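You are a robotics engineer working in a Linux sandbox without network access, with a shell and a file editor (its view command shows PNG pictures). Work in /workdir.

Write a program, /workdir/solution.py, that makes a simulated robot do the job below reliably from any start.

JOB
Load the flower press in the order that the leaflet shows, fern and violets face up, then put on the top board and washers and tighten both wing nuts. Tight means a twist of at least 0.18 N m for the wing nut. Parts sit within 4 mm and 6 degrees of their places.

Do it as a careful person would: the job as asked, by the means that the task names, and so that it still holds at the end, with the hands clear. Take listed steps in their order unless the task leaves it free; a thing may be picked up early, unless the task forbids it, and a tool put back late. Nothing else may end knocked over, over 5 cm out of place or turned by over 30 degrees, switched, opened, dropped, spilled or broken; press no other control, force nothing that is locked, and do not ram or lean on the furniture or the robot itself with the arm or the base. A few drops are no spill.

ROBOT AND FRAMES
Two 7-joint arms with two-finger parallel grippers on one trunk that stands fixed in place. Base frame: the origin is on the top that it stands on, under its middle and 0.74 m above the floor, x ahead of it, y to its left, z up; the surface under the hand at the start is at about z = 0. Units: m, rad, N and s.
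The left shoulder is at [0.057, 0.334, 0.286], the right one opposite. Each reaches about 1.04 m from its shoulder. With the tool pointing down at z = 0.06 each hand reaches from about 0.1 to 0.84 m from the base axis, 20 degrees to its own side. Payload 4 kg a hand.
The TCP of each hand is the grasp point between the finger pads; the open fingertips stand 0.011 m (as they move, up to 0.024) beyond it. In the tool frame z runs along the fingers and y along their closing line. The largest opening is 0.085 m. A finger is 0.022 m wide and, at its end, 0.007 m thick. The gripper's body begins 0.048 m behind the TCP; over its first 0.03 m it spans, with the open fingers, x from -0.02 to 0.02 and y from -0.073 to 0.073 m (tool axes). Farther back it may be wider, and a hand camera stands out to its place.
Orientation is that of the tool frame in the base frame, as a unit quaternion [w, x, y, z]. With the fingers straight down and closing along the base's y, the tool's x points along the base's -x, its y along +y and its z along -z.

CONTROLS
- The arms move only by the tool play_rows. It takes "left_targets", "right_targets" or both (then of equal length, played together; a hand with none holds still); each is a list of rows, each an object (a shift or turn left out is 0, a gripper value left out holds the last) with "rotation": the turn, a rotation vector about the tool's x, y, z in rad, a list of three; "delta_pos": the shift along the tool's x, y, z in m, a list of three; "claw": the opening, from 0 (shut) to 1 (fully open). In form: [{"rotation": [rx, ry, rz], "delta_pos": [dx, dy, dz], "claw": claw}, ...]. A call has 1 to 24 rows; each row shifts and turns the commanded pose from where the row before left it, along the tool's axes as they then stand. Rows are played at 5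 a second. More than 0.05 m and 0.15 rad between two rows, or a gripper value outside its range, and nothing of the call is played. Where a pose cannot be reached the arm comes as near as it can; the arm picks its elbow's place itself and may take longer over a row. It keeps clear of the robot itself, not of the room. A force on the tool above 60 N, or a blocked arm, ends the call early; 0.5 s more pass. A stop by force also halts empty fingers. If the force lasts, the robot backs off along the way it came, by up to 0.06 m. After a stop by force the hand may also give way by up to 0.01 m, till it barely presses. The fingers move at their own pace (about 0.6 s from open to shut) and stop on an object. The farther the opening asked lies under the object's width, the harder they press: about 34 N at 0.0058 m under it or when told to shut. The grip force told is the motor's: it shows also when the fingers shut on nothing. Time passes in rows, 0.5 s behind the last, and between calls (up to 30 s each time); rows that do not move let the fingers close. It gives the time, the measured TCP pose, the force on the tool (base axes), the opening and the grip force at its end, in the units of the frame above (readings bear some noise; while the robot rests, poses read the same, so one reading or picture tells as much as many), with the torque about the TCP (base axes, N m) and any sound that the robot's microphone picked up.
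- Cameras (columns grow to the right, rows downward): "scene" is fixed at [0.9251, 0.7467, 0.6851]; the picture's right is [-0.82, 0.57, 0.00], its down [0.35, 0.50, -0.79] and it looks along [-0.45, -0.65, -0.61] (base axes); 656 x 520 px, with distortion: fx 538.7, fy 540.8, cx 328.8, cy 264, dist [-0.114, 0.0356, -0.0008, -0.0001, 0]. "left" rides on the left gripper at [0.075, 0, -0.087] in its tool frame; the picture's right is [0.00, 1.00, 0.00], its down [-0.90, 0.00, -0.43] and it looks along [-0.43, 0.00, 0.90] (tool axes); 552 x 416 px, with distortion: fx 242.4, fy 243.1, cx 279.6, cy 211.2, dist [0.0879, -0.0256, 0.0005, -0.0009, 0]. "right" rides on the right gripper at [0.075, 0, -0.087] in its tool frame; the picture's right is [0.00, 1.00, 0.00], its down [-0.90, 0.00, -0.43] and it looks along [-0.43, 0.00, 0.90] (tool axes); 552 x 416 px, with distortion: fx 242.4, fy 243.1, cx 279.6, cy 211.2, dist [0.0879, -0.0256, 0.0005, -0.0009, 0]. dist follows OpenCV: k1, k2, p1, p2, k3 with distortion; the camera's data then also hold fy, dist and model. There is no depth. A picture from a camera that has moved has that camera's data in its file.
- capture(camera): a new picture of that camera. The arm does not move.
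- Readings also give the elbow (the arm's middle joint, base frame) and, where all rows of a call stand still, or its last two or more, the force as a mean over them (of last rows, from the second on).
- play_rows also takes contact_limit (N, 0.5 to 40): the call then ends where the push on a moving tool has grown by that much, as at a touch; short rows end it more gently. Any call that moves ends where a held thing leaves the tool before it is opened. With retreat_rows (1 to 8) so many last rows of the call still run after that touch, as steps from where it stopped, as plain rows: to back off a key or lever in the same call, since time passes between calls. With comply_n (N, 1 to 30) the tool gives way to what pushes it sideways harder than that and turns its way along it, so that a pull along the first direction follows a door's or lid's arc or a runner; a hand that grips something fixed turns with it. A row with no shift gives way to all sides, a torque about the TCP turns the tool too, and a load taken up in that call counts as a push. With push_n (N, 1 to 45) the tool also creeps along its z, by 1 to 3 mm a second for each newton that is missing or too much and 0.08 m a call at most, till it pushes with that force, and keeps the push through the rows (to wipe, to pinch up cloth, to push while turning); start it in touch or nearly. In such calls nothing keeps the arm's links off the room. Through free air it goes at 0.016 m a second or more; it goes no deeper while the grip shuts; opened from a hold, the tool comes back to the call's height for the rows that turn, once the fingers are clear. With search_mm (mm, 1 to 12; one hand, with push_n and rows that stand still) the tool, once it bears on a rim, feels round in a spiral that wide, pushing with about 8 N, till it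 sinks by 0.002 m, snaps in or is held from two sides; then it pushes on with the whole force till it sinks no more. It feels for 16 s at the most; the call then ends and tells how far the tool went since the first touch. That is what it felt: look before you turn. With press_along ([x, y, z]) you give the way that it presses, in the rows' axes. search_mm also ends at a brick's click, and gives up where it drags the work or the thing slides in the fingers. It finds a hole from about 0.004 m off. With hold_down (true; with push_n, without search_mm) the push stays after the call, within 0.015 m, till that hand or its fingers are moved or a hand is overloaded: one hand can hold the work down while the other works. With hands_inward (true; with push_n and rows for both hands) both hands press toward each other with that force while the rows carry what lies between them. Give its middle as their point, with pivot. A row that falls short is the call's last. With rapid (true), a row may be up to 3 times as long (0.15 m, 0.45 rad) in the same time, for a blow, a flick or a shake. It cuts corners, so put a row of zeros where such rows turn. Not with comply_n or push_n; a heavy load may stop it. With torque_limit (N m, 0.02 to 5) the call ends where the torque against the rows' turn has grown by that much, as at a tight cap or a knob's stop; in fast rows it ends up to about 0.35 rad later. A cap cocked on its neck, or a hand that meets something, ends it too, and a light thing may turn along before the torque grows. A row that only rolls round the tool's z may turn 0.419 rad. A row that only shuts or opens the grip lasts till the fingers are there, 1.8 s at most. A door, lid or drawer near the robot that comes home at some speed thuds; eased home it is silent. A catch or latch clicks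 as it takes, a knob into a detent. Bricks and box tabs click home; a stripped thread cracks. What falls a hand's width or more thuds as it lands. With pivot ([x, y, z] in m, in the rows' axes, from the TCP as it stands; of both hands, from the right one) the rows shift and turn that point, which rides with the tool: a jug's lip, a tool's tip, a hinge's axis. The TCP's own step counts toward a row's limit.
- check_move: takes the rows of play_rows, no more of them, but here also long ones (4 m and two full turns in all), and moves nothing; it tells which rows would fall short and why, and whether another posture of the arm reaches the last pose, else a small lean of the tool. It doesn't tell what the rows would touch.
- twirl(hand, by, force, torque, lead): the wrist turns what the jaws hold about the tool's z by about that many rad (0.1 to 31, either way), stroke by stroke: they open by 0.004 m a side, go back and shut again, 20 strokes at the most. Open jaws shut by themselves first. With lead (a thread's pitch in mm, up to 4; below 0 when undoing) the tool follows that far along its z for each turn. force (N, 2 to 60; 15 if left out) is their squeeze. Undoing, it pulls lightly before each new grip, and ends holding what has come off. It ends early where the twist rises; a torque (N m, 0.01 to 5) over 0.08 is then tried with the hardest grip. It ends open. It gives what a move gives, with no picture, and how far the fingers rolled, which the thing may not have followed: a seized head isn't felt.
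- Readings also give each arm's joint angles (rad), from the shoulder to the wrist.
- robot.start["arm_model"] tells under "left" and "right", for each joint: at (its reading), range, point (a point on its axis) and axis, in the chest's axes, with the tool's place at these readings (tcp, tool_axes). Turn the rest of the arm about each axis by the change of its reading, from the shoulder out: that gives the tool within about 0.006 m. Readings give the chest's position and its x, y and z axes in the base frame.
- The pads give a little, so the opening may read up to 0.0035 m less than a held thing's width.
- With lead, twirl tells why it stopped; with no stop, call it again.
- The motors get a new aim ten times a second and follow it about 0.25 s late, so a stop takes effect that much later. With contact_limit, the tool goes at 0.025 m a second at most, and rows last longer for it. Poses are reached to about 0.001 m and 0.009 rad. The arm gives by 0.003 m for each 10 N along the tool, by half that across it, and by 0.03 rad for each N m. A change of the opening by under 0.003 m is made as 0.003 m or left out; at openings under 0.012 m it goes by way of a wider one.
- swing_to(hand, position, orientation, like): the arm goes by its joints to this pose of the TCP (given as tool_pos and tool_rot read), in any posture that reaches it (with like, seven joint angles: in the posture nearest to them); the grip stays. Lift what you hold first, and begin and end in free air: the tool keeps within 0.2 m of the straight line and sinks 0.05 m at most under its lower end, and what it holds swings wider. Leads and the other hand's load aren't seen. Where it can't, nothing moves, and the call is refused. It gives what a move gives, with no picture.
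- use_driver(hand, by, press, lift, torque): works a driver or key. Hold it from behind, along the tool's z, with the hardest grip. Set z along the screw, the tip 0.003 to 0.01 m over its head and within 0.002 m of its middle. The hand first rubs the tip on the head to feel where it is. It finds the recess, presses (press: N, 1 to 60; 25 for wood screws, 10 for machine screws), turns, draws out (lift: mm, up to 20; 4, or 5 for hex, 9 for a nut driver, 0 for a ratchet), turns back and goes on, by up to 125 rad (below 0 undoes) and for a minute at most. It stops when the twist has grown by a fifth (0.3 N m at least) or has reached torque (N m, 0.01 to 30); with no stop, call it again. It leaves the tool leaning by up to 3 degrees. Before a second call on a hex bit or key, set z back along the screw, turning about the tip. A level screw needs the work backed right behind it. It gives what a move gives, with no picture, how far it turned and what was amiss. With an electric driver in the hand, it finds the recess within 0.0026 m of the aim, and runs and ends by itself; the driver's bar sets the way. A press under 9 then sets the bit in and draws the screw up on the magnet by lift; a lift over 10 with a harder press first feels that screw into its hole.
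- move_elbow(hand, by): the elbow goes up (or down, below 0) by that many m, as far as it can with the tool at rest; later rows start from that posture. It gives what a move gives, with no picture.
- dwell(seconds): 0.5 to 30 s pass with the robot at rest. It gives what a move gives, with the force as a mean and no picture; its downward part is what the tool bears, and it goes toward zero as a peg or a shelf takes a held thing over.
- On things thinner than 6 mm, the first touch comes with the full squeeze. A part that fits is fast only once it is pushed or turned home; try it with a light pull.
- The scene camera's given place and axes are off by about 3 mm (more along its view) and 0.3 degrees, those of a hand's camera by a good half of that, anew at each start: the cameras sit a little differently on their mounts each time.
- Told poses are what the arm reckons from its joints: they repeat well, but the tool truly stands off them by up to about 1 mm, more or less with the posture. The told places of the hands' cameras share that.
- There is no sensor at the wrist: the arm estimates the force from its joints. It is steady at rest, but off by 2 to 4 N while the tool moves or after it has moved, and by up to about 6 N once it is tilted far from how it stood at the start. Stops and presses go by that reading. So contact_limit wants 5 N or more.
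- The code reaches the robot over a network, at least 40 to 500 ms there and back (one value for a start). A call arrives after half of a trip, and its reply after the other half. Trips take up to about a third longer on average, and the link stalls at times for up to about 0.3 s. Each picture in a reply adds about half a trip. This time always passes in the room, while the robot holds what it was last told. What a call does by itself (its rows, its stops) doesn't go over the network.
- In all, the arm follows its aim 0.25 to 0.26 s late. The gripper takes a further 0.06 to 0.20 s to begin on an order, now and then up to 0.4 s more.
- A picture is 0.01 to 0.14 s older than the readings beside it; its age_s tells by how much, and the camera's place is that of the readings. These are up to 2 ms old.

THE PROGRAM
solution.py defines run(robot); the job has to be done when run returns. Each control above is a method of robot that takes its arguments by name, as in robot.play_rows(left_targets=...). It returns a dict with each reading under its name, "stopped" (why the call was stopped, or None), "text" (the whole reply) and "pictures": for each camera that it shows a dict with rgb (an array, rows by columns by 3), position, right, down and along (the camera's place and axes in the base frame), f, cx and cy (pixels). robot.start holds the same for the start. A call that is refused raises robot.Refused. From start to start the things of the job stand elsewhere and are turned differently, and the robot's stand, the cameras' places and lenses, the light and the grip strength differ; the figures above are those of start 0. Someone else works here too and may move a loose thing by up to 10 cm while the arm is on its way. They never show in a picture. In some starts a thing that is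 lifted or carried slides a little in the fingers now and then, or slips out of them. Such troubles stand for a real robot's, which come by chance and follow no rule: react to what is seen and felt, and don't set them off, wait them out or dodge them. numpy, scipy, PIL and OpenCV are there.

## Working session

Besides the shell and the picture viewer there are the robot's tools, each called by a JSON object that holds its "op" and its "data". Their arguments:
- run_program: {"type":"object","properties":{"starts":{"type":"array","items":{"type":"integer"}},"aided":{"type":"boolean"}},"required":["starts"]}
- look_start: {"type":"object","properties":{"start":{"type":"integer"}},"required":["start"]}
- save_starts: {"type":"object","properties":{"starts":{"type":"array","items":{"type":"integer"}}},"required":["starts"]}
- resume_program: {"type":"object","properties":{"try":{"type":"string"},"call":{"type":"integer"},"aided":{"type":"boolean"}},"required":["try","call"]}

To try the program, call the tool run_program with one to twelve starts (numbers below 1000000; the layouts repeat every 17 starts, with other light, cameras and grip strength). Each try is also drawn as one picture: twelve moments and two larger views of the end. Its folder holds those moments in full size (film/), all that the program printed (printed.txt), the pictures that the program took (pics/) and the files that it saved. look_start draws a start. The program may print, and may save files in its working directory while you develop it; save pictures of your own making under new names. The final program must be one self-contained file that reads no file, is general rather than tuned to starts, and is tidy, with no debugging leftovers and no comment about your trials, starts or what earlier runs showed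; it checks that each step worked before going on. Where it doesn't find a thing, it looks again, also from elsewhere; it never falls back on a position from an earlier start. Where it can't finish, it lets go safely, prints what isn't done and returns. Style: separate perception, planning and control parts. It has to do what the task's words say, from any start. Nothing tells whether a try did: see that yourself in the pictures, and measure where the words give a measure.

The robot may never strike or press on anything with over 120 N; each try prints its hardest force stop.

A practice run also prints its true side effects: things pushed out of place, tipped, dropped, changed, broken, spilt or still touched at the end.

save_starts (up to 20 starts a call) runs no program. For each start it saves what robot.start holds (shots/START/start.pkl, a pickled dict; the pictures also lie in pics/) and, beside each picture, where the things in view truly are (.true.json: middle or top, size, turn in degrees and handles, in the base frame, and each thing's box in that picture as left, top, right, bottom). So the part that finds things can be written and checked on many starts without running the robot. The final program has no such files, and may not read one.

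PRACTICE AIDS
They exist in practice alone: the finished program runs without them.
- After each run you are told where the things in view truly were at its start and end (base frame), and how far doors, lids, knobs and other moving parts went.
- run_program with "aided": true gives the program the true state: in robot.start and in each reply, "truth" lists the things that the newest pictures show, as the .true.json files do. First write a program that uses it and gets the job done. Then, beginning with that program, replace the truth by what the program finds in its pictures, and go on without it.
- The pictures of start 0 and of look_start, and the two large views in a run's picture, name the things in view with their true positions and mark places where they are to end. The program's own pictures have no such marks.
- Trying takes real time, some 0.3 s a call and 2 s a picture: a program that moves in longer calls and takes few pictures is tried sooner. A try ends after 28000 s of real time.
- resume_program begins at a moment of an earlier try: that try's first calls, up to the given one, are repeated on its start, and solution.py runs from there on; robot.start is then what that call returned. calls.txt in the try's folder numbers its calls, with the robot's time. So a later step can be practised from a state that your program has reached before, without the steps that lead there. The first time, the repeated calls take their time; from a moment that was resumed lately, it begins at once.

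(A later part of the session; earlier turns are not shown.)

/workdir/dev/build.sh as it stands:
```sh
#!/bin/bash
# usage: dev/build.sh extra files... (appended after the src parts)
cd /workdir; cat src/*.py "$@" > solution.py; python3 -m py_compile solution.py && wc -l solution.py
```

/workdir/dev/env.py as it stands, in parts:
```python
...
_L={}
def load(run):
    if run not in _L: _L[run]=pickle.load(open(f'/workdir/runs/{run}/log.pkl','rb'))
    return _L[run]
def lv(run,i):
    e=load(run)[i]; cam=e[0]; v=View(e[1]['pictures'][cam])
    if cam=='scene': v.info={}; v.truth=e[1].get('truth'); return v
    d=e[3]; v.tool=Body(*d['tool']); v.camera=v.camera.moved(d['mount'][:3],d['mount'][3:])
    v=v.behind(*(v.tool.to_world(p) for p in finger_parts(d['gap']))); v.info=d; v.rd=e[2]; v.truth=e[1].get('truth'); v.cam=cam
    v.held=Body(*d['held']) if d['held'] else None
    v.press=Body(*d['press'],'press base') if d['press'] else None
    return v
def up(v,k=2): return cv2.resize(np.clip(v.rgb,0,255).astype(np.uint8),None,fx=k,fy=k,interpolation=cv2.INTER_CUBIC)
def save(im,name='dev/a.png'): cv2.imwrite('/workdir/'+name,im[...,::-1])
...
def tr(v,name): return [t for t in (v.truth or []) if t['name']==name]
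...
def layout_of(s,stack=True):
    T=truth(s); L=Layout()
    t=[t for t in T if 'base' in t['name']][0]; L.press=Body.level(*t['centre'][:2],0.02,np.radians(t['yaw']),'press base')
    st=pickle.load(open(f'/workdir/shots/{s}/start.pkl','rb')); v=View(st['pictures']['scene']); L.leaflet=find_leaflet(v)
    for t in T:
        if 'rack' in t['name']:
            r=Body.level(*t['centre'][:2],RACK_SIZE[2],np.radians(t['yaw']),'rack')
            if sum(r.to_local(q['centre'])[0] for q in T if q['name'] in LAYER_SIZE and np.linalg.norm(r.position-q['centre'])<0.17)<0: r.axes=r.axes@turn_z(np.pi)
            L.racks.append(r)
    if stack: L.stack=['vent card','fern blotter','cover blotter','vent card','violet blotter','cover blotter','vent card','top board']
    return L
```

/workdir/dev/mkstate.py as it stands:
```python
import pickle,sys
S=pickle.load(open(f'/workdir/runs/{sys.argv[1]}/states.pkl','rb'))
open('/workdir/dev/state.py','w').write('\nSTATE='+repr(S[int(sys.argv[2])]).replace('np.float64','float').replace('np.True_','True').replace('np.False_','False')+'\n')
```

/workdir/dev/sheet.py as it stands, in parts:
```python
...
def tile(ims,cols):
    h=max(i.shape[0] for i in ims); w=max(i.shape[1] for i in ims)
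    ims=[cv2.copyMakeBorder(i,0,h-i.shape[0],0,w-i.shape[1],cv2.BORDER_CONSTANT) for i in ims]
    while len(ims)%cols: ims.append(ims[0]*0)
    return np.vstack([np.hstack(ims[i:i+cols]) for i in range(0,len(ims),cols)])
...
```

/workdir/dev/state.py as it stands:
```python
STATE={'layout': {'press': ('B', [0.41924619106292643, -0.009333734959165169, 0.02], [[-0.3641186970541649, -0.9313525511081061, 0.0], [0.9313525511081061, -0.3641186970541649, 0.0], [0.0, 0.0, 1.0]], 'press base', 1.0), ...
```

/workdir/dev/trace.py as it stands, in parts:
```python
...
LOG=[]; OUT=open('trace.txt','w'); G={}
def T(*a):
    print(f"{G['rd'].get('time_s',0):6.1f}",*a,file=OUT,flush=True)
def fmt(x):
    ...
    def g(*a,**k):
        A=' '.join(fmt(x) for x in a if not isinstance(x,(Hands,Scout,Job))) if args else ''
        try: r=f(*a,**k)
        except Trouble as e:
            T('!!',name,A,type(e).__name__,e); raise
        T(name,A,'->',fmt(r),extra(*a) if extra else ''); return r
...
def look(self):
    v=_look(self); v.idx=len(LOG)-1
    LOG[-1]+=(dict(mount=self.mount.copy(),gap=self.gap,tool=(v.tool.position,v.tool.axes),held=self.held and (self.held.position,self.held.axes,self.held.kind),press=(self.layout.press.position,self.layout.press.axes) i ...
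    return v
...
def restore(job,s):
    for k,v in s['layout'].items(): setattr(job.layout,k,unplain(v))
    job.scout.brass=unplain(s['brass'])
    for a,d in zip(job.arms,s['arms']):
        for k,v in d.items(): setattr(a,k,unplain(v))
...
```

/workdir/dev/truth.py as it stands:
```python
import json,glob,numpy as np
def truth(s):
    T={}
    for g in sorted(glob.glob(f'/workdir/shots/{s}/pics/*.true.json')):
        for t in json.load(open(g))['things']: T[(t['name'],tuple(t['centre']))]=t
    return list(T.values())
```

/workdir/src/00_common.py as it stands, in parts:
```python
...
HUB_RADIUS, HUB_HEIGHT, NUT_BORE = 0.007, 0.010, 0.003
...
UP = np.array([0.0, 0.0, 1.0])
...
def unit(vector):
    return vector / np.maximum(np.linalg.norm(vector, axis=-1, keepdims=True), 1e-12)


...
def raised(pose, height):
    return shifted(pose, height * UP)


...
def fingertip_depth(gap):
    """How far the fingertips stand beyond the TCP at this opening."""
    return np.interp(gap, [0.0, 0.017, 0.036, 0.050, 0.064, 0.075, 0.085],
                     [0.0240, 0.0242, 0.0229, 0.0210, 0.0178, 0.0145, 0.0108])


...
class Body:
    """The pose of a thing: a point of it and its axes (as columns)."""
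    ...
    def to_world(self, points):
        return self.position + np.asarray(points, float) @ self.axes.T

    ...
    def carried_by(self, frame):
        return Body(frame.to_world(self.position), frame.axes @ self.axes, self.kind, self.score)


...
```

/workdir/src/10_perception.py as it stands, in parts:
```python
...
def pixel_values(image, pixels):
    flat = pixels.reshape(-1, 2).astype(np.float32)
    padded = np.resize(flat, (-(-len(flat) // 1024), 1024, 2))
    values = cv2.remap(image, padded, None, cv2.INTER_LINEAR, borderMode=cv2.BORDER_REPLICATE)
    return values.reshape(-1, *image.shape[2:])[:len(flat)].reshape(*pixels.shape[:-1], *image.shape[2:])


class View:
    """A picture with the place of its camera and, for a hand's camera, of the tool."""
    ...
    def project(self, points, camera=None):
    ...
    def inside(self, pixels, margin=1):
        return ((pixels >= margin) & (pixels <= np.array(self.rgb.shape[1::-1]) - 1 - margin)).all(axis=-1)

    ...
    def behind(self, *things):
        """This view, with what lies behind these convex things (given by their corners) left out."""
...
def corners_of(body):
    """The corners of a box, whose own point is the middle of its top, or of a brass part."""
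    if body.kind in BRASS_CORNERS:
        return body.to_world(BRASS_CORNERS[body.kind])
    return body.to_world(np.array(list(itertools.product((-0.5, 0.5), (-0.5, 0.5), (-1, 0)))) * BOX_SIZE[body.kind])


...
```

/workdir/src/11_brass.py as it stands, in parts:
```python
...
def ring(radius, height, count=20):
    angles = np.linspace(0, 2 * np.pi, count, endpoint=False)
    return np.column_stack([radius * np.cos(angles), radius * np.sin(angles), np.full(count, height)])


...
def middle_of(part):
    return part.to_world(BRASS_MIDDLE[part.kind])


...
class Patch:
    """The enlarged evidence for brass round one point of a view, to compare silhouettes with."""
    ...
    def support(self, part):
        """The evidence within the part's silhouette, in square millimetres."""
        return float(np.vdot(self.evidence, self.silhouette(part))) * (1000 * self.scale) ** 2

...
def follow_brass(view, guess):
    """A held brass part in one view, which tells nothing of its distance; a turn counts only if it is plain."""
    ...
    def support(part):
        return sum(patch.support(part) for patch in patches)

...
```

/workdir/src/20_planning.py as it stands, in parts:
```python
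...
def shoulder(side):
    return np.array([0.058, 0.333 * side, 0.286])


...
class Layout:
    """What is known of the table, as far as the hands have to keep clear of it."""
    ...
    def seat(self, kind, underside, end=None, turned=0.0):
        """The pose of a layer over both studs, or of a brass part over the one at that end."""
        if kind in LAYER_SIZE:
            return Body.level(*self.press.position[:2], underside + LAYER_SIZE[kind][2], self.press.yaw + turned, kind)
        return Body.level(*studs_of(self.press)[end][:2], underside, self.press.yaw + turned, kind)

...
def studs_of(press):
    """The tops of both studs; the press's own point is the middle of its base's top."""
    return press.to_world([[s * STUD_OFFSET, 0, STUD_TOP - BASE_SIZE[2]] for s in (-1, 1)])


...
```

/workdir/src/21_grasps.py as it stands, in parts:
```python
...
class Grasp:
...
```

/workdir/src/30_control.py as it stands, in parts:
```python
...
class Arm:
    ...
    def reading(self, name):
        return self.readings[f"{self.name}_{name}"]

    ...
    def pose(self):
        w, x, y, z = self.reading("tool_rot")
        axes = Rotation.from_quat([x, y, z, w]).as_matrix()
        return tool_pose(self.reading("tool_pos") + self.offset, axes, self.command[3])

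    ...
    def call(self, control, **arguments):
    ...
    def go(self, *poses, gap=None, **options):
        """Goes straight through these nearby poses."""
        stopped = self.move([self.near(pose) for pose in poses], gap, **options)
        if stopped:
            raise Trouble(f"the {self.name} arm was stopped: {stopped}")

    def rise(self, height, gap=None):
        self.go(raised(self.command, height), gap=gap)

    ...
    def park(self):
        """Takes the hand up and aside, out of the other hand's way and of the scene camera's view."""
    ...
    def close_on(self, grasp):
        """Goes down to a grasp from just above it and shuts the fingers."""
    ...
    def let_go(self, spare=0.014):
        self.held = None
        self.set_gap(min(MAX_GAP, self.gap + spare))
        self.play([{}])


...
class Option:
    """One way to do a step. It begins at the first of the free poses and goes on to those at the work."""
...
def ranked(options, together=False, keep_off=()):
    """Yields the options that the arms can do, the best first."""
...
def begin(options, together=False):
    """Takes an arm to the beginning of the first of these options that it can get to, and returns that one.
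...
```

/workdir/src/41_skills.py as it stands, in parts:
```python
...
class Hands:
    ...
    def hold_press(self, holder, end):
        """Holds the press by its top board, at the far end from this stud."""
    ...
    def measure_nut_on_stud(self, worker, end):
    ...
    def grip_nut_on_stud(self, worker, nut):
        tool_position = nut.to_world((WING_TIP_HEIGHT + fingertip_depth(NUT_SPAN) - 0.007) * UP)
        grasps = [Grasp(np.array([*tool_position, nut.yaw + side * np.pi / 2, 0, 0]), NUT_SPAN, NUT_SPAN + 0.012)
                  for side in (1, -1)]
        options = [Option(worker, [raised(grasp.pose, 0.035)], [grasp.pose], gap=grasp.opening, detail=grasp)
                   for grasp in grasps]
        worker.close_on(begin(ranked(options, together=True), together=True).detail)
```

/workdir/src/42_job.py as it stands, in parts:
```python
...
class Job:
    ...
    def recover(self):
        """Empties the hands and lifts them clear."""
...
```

View /workdir/dev/a.png

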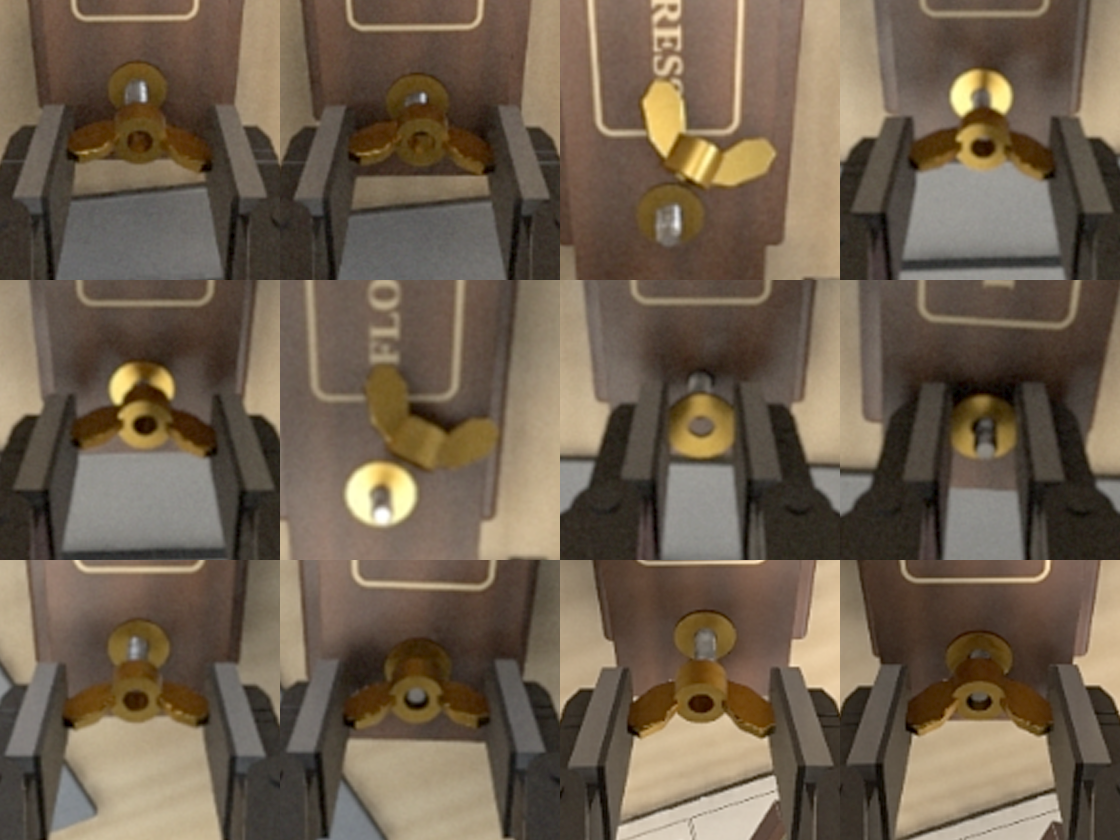

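```bash
cd /workdir && cat > dev/h4.py <<'EOF'
exec(open('/workdir/dev/env.py').read())
import os
for run in sorted(os.listdir('runs')):
    if not os.path.exists(f'runs/{run}/log.pkl') or run<'014' or run[:3] in('021','022'): continue
    _L.clear()
    for i,e in enumerate(load(run)):
        if e[0]=='scene' or len(e)<4 or not e[3]['held'] or e[3]['held'][2]!='wing nut' or not e[1].get('truth'): continue
        v=lv(run,i); g=v.held.carried_by(v.tool)
        if abs(v.held.axes[2,2])<0.9 or g.tilt>0.1 or not tr(v,'wing nut'): continue
        t=min(tr(v,'wing nut'),key=lambda t:np.linalg.norm(np.array(t['centre'])-v.tool.position))
        if v.press is not None and 'top board' in v.info['stack']:
            L=Layout(press=v.press,stack=v.info['stack']); v2=v.behind(*[corners_of(L.seat('washer',L.stack_top,k)) for k in (0,1)])
        else: v2=v
        a=follow_brass(v2,g); p=Patch(v2,middle_of(a)); ray=unit(middle_of(a)-v.eye)
        sup=[]
        ds=np.arange(-9,9.1,1.5)/1000
        for d in ds:
            sup.append(p.support(Body(a.position+d*ray,a.axes,a.kind)))
        q=np.polyfit(ds,sup,2); d=-q[1]/2/q[0]
        mouth=a.to_world(np.vstack([ring(r,HUB_HEIGHT,12) for r in (0.0007,0.0015,0.0022)])); tn=pixel_values(v.tones,v.project(mouth))
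        print(run,i,'z true %.0f est %.1f scale %.1f'%(t['centre'][2]*1000-9.5,a.position[2]*1000,(a.position+d*ray)[2]*1000),'yellow min %.2f q25 %.2f'%(tn[:,1].min(),np.quantile(tn[:,1],0.25)), 'ON' if t['centre'][2]<0.069 else '')
EOF
python3 dev/h4.py 2>&1 | tail -n 60
```

```text
014_start5 91 z true 86 est 86.8 scale 77.8 yellow min 1.05 q25 1.16 
014_start5 92 z true 92 est 93.4 scale 80.6 yellow min 0.98 q25 1.28 
014_start5 93 z true 68 est 68.7 scale 56.1 yellow min 0.33 q25 0.47 
014_start5 94 z true 58 est 58.0 scale 55.6 yellow min 0.15 q25 0.20 ON
014_start5 102 z true 94 est 94.8 scale 89.2 yellow min 0.24 q25 0.56 
014_start5 103 z true 68 est 69.2 scale 64.9 yellow min 0.45 q25 0.73 
014_start5 104 z true 68 est 69.4 scale 60.7 yellow min 0.20 q25 0.50 
014_start5 105 z true 68 est 68.5 scale 65.4 yellow min 0.21 q25 0.48 
014_start5 106 z true 68 est 69.5 scale 60.6 yellow min 0.18 q25 0.54 
014_start5 107 z true 68 est 68.2 scale 65.5 yellow min 0.12 q25 0.32 
014_start5 108 z true 58 est 59.3 scale 53.6 yellow min 0.15 q25 0.22 ON
014_start8 96 z true 94 est 93.7 scale 82.9 yellow min 0.22 q25 0.77 
014_start8 97 z true 68 est 68.3 scale 62.7 yellow min 0.36 q25 1.07 
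014_start8 98 z true 56 est 56.7 scale 58.1 yellow min 0.11 q25 0.13 ON
015_start2 16 z true 62 est 62.7 scale 39.5 yellow min 0.71 q25 1.03 
015_start8 23 z true 62 est 62.7 scale 56.7 yellow min 0.15 q25 0.82 
015_start9 16 z true 62 est 62.1 scale 38.5 yellow min 0.23 q25 1.00 
018_start5 21 z true 94 est 93.3 scale 85.0 yellow min 0.26 q25 0.66 
018_start5 22 z true 70 est 68.8 scale 72.2 yellow min 0.78 q25 1.31 
018_start5 23 z true 56 est 55.8 scale 70.5 yellow min 0.18 q25 0.22 ON
018_start5 29 z true 86 est 86.8 scale 81.7 yellow min 1.19 q25 1.39 
018_start5 30 z true 94 est 93.8 scale 86.8 yellow min 1.07 q25 1.43 
018_start5 31 z true 68 est 68.8 scale 60.6 yellow min 0.91 q25 1.03 
018_start5 32 z true 56 est 56.3 scale 51.8 yellow min 0.11 q25 0.14 ON
025_start3 59 z true 88 est 86.9 scale 83.5 yellow min 1.15 q25 1.40 
025_start3 60 z true 96 est 94.1 scale 88.2 yellow min 1.11 q25 1.19 
025_start3 61 z true 70 est 68.7 scale 68.2 yellow min 0.93 q25 1.32 
025_start3 62 z true 56 est 54.8 scale 59.4 yellow min 0.07 q25 0.10 ON
025_start8 63 z true 86 est 85.5 scale 78.3 yellow min 0.86 q25 1.32 
025_start8 64 z true 96 est 94.3 scale 81.8 yellow min 0.55 q25 1.37 
025_start8 65 z true 70 est 68.1 scale 53.9 yellow min 0.93 q25 1.18 
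025_start8 66 z true 56 est 54.5 scale 59.2 yellow min 0.08 q25 0.11 ON
025_start8 75 z true 94 est 93.9 scale 84.6 yellow min 1.49 q25 1.61 
025_start8 76 z true 68 est 68.8 scale 59.0 yellow min 0.87 q25 0.98 
025_start8 77 z true 56 est 56.3 scale 50.1 yellow min 0.17 q25 0.32 ON
025_start9 71 z true 90 est 87.6 scale 86.4 yellow min 0.72 q25 1.14 
025_start9 72 z true 98 est 94.3 scale 86.6 yellow min 0.40 q25 1.04 
025_start9 73 z true 72 est 68.9 scale 71.5 yellow min 0.89 q25 1.02 
025_start9 74 z true 62 est 60.0 scale 63.2 yellow min 1.04 q25 1.24 
025_start9 86 z true 88 est 84.8 scale 79.8 yellow min 1.00 q25 1.27 
025_start9 87 z true 98 est 93.9 scale 85.9 yellow min 0.55 q25 1.38 
025_start9 88 z true 72 est 68.3 scale 55.2 yellow min 0.53 q25 0.87 
025_start9 89 z true 64 est 59.7 scale 50.3 yellow min 0.52 q25 0.68 
```

```bash
cd /workdir && awk '/left the tool/{c++} c>=1' runs/025_start9/trace.txt | cut -c1-200 | grep -v ' settle\|close_on\| lift\| hold ' | sed -n 25,36p;  awk '/left the tool/{c++} c>=1' runs/025_start5/trace.txt | cut -c1-200 | head -n 12; cat > dev/h5.py <<'EOF'
exec(open('/workdir/dev/env.py').read())
ims=[]
for run,i,kind in (('025_start9',28,'cover blotter'),('025_start9',31,'cover blotter'),('025_start5',8,'fern blotter'),('025_start5',10,'fern blotter'),('025_start3',38,''),('025_start3',73,'')):
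    v=lv(run,i); print(run,i,[(t['centre'],t['yaw'],t.get('tilt')) for t in tr(v,kind)]); ims.append(up(v,1))
save(tile(ims,2))
EOF
python3 dev/h5.py
```

```text
 275.0 measure_press V32 -> True <press base [451.   76.9  20. ] y90.1 t0.0 r0 s1.00>
 275.0 measure_press V32 -> True <press base [451.   76.9  20. ] y90.1 t0.0 r0 s1.00>
 275.0 note_stacked V32 cover blotter -> False 
 285.1 begin  -> Opt(right [ 413.3 -152.8  113.5][71.7  0.  -0. ] c15) 
 285.1 measure_layer right <cover blotter [ 422.8 -124.3   14. ] y71.7 t0.0 r0 s1.00> -> <cover blotter [ 428.9 -117.2   17. ] y71.6 t0.0 r0 s1.00> 
 290.9 lower right [ 419.4 -145.6   32.2][71.6  0.  -0. ] -> 0.0000 err [-0.1  0.2  0. ][-0.   0.  -0.2] F[-0.1, 0.6, 0.6]
 294.4 shut right 0.0500 -> None gap 0.05 F 32.8 [ 419.4 -145.6   32.4][-288.4    0.1    0.3]
 299.1 begin  -> Opt(right [375.9  76.8 150. ][180.1   0.    0. ] c0) 
 299.1 watch_held right -> (V35,0.0004) <cover blotter [-30.2  -0.   15.2] y179.9 t180.0 r-0 s0.96> p0.3
 299.1 measure_press V35 -> True <press base [451.7  77.9  20. ] y90.2 t0.0 r0 s1.00>
 303.8 watch_held right -> (V36,0.0016) <cover blotter [-30.    0.   15.7] y179.9 t179.0 r0 s1.00> p-0.4
 308.9 lower right [451.6  47.7  53.2][90.1 -0.4  0.4] -> -0.0004 err [-0.1  0.1 -0.4][-0.1  0.1  0.2] F[0.3, 0.5, -0.5]
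 111.2     stop stopped in row 8 (left hand): the held thing left the tool; the commanded pose is now the measured one
 114.3 !! begin  Trouble the fern blotter slipped out of the left hand
 114.3 !! load_layer False fern blotter Trouble the fern blotter slipped out of the left hand
 120.4 begin  -> Opt(left [417.9  -7.  115. ][112.   0.   0.] c0) 
 120.4 measure_press V10 -> True <press base [417.8  -7.   20. ] y112.0 t0.0 r0 s0.66>
 120.4 measure_press V10 -> True <press base [417.8  -7.   20. ] y112.0 t0.0 r0 s0.69>
 120.4 note_stacked V10 fern blotter -> False 
 126.5 !! begin  NoWay no arm can get there
 126.5 !! load_layer True fern blotter NoWay no arm can get there
 132.5 begin  -> Opt(right [417.8  -7.  115. ][112.   0.   0.] c0) 
 132.5 measure_press V12 -> True <press base [416.   -6.2  20. ] y112.2 t0.0 r0 s0.68>
 132.5 measure_press V12 -> True <press base [416.   -6.2  20. ] y112.2 t0.0 r0 s0.68>
025_start9 28 [([0.419, -0.113, 0.015], 71.0, 0), ([0.451, 0.08, 0.026], 90.0, 0)]
025_start9 31 [([0.425, -0.114, 0.015], 71.0, 0), ([0.451, 0.08, 0.026], 90.0, 0)]
025_start5 8 [([0.599, 0.203, 0.015], 48.0, 0)]
025_start5 10 [([0.383, 0.004, 0.023], 42.0, 13)]
025_start3 38 []
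025_start3 73 []
```

View /workdir/dev/a.png

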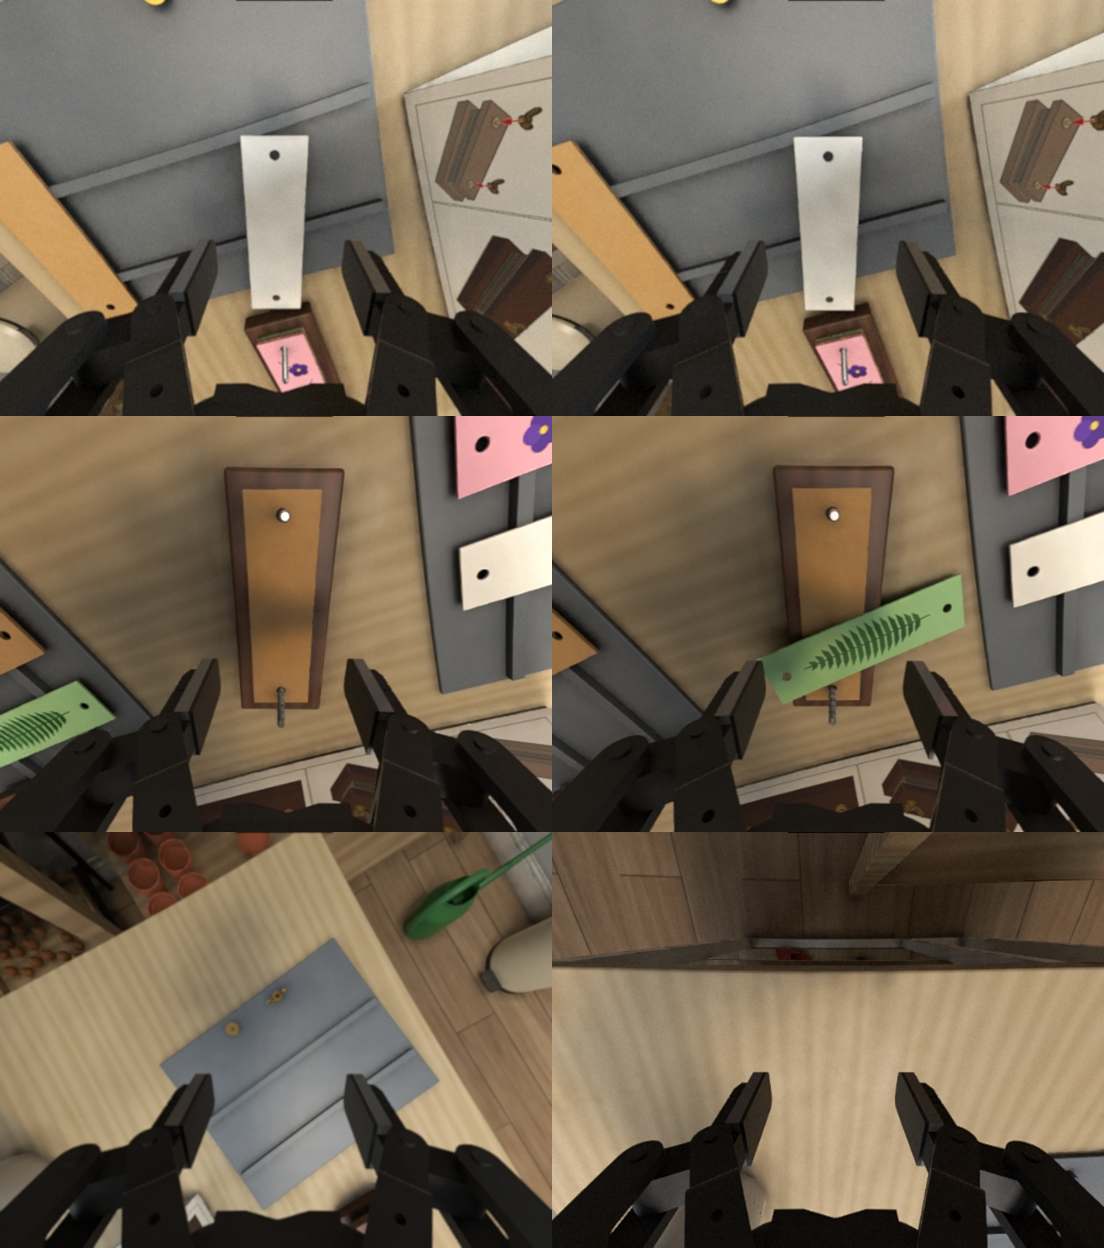

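```bash
cd /workdir && cat > dev/t1.py <<'EOF'
exec(open('/workdir/dev/env.py').read())
ims=[]
for s in list(range(17))+[20]:
    st=pickle.load(open(f'/workdir/shots/{s}/start.pkl','rb')); v=View(st['pictures']['scene'])
    y,x=np.meshgrid(np.arange(1.0,-1.0,-0.008),np.arange(1.1,-0.5,-0.008)); G=np.stack([x,y,0*x],-1); px=v.project(G)
    im=(pixel_values(v.rgb,px)*v.inside(px)[...,None]).astype(np.uint8).copy()
    for k in np.arange(-1,1.01,0.2):
        cv2.line(im,(int((1-k)/0.008),0),(int((1-k)/0.008),4),(255,255,0)); cv2.line(im,(0,int((1.1-k)/0.008)),(4,int((1.1-k)/0.008)),(255,255,0))
    cv2.rectangle(im,(int(0.3/0.008),int(0.15/0.008)),(int(1.7/0.008),int(1.2/0.008)),(0,255,0),1)
    cv2.putText(im,str(s),(8,20),0,0.6,(255,0,0),2); ims.append(im)
save(tile(ims,5))
EOF
python3 dev/t1.py
```

```text
(no output)
```

View /workdir/dev/a.png

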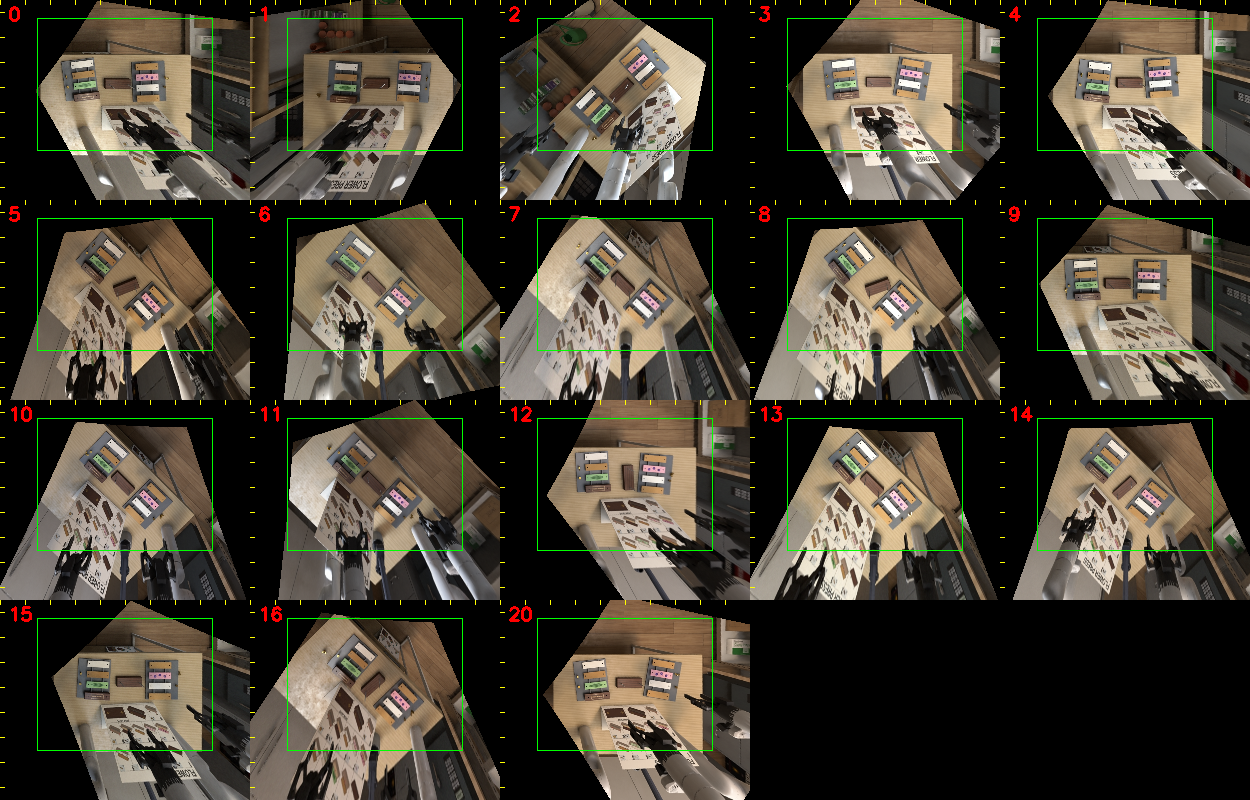

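```bash
cd /workdir && python3 dev/mkstate.py 025_start8 400 && cat > dev/exp2.py <<'EOF'

def tq(w,n=8,s=0.5):
    z=[]
    for _ in range(n):
        w.robot.r.dwell(seconds=s) if False else None
        r=w.robot.r.dwell(seconds=s); w.readings.update(r); z.append((w.reading('wrist_torque')[2],w.other.reading('wrist_torque')[2]))
    return np.round(np.mean(z,0),3).tolist(),np.round(np.std(z,0),3).tolist(),w.reading('wrist_force')
def tru(w):
    w.look(); return [(t['centre'],t['yaw']) for t in LOG[-1][1].get('truth',[]) if t['name'] in('wing nut','press base')]
def main_resume(robot):
    job=Job(robot); restore(job,STATE); hands=job.hands
    for a in job.arms: a.command=a.pose
    for end in (0,1):
        job.recover(); studs=studs_of(job.layout.press)
        worker=max(job.arms,key=lambda arm:(studs[end]-studs[1-end])@unit(shoulder(arm.side)-studs[end]))
        hands.hold_press(worker.other,end)
        for k in range(5):
            nut=hands.measure_nut_on_stud(worker,end); hands.grip_nut_on_stud(worker,nut)
            r=worker.call('twirl',hand=worker.name,by=31,force=30,lead=1.0); worker.command=worker.pose
            T('twirl',r['fingers rolled'],r['strokes'],r['stopped'],fmt(worker.pose),worker.gap,tru(worker)); worker.rise(0.04)
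            if r['stopped']: break
        nut=hands.measure_nut_on_stud(worker,end)
        at=nut.to_world((0.004+fingertip_depth(0.014))*UP)
        grasps=[Grasp(np.array([*at,nut.yaw+t,0,0]),0.014,0.028) for t in (0,np.pi)]
        g=begin(ranked([Option(worker,[raised(g.pose,0.04),raised(g.pose,0.04)-[0,0,0,2.2,0,0]],[g.pose],gap=g.opening,detail=g) for g in grasps],together=True),together=True).detail
        T('noise 0.5',tq(worker)); T('noise 3',tq(worker,6,3))
        worker.go(worker.command+[0,0,0,0.1,0,0]); T('ccw',tq(worker)); worker.go(worker.command-[0,0,0,0.1,0,0]); T('cw',tq(worker))
        worker.close_on(g); T('shut',tq(worker))
        for k in range(14):
            worker.go(worker.command-[0,0,0,0.13,0,0]); T('step',k,round(np.degrees(worker.pose[3]),1),worker.gap,tq(worker),tru(worker))
            if worker.gap>0.0165: break
        worker.let_go(); T('open',tq(worker))
        worker.rise(0.06); worker.park(); worker.other.let_go(0.02); worker.other.rise(0.08)
G['main']=main_resume
EOF
dev/build.sh dev/trace.py dev/state.py dev/exp2.py
```

```text
2369 solution.py
```

{"op": "resume_program", "data": {"try": "025_start8", "call": 400, "aided": true}}

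```text
start 8: the program ran to its end; ended at 1407 s after 539 calls; force stops 0; side effects: none; picture: runs/026_start8/film.png
truly, at the start (base frame, m): press base middle [0.426, -0.018, 0.032], turned 110.0 degrees; vent card middle [0.374, -0.245, 0.016], turned 45.0 degrees; fern blotter middle [0.604, 0.223, 0.015], turned 40.0 degrees; cover blotter middle [0.258, -0.129, 0.015], turned 45.0 degrees; vent card middle [0.2, -0.071, 0.016], turned 45.0 degrees; violet blotter middle [0.316, -0.187, 0.015], turned 45.0 degrees; cover blotter middle [0.71, 0.097, 0.015], turned 40.0 degrees; vent card middle [0.657, 0.16, 0.016], turned 40.0 degrees; top board middle [0.552, 0.286, 0.02], turned 40.0 degrees; washer middle [0.164, -0.225, 0.015], turned 45.0 degrees; washer middle [0.707, 0.308, 0.015], turned 40.0 degrees; wing nut middle [0.215, -0.327, 0.007], turned -93.0 degrees; wing nut middle [0.759, 0.247, 0.016], turned 130.0 degrees; flower press leaflet middle [0.274, 0.24, 0.133], turned 45.0 degrees; left sheet rack middle [0.269, -0.177, 0.009], turned 45.0 degrees; right sheet rack middle [0.651, 0.208, 0.009], turned 40.0 degrees
truly, at the end (base frame, m): press base middle [0.423, -0.013, 0.032], turned 105.0 degrees; vent card middle [0.424, -0.012, 0.035], turned 105.0 degrees; fern blotter middle [0.424, -0.014, 0.024], turned -75.0 degrees; cover blotter middle [0.425, -0.014, 0.026], turned 105.0 degrees; vent card middle [0.423, -0.014, 0.021], turned -75.0 degrees; violet blotter middle [0.424, -0.012, 0.031], turned 105.0 degrees; cover blotter middle [0.424, -0.012, 0.033], turned 105.0 degrees; vent card middle [0.423, -0.012, 0.028], turned 106.0 degrees; top board middle [0.424, -0.013, 0.043], turned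 -74.0 degrees; washer middle [0.442, -0.083, 0.049], turned 82.0 degrees; washer middle [0.405, 0.056, 0.049], turned -100.0 degrees; wing nut middle [0.442, -0.083, 0.06], turned 143.0 degrees; wing nut middle [0.405, 0.056, 0.06], turned 152.0 degrees; left sheet rack middle [0.269, -0.177, 0.009], turned 45.0 degrees; flower press leaflet middle [0.274, 0.24, 0.133], turned 45.0 degrees; right sheet rack middle [0.651, 0.208, 0.009], turned 40.0 degrees
robot time 1407.2 cpu 9 pics 52
```

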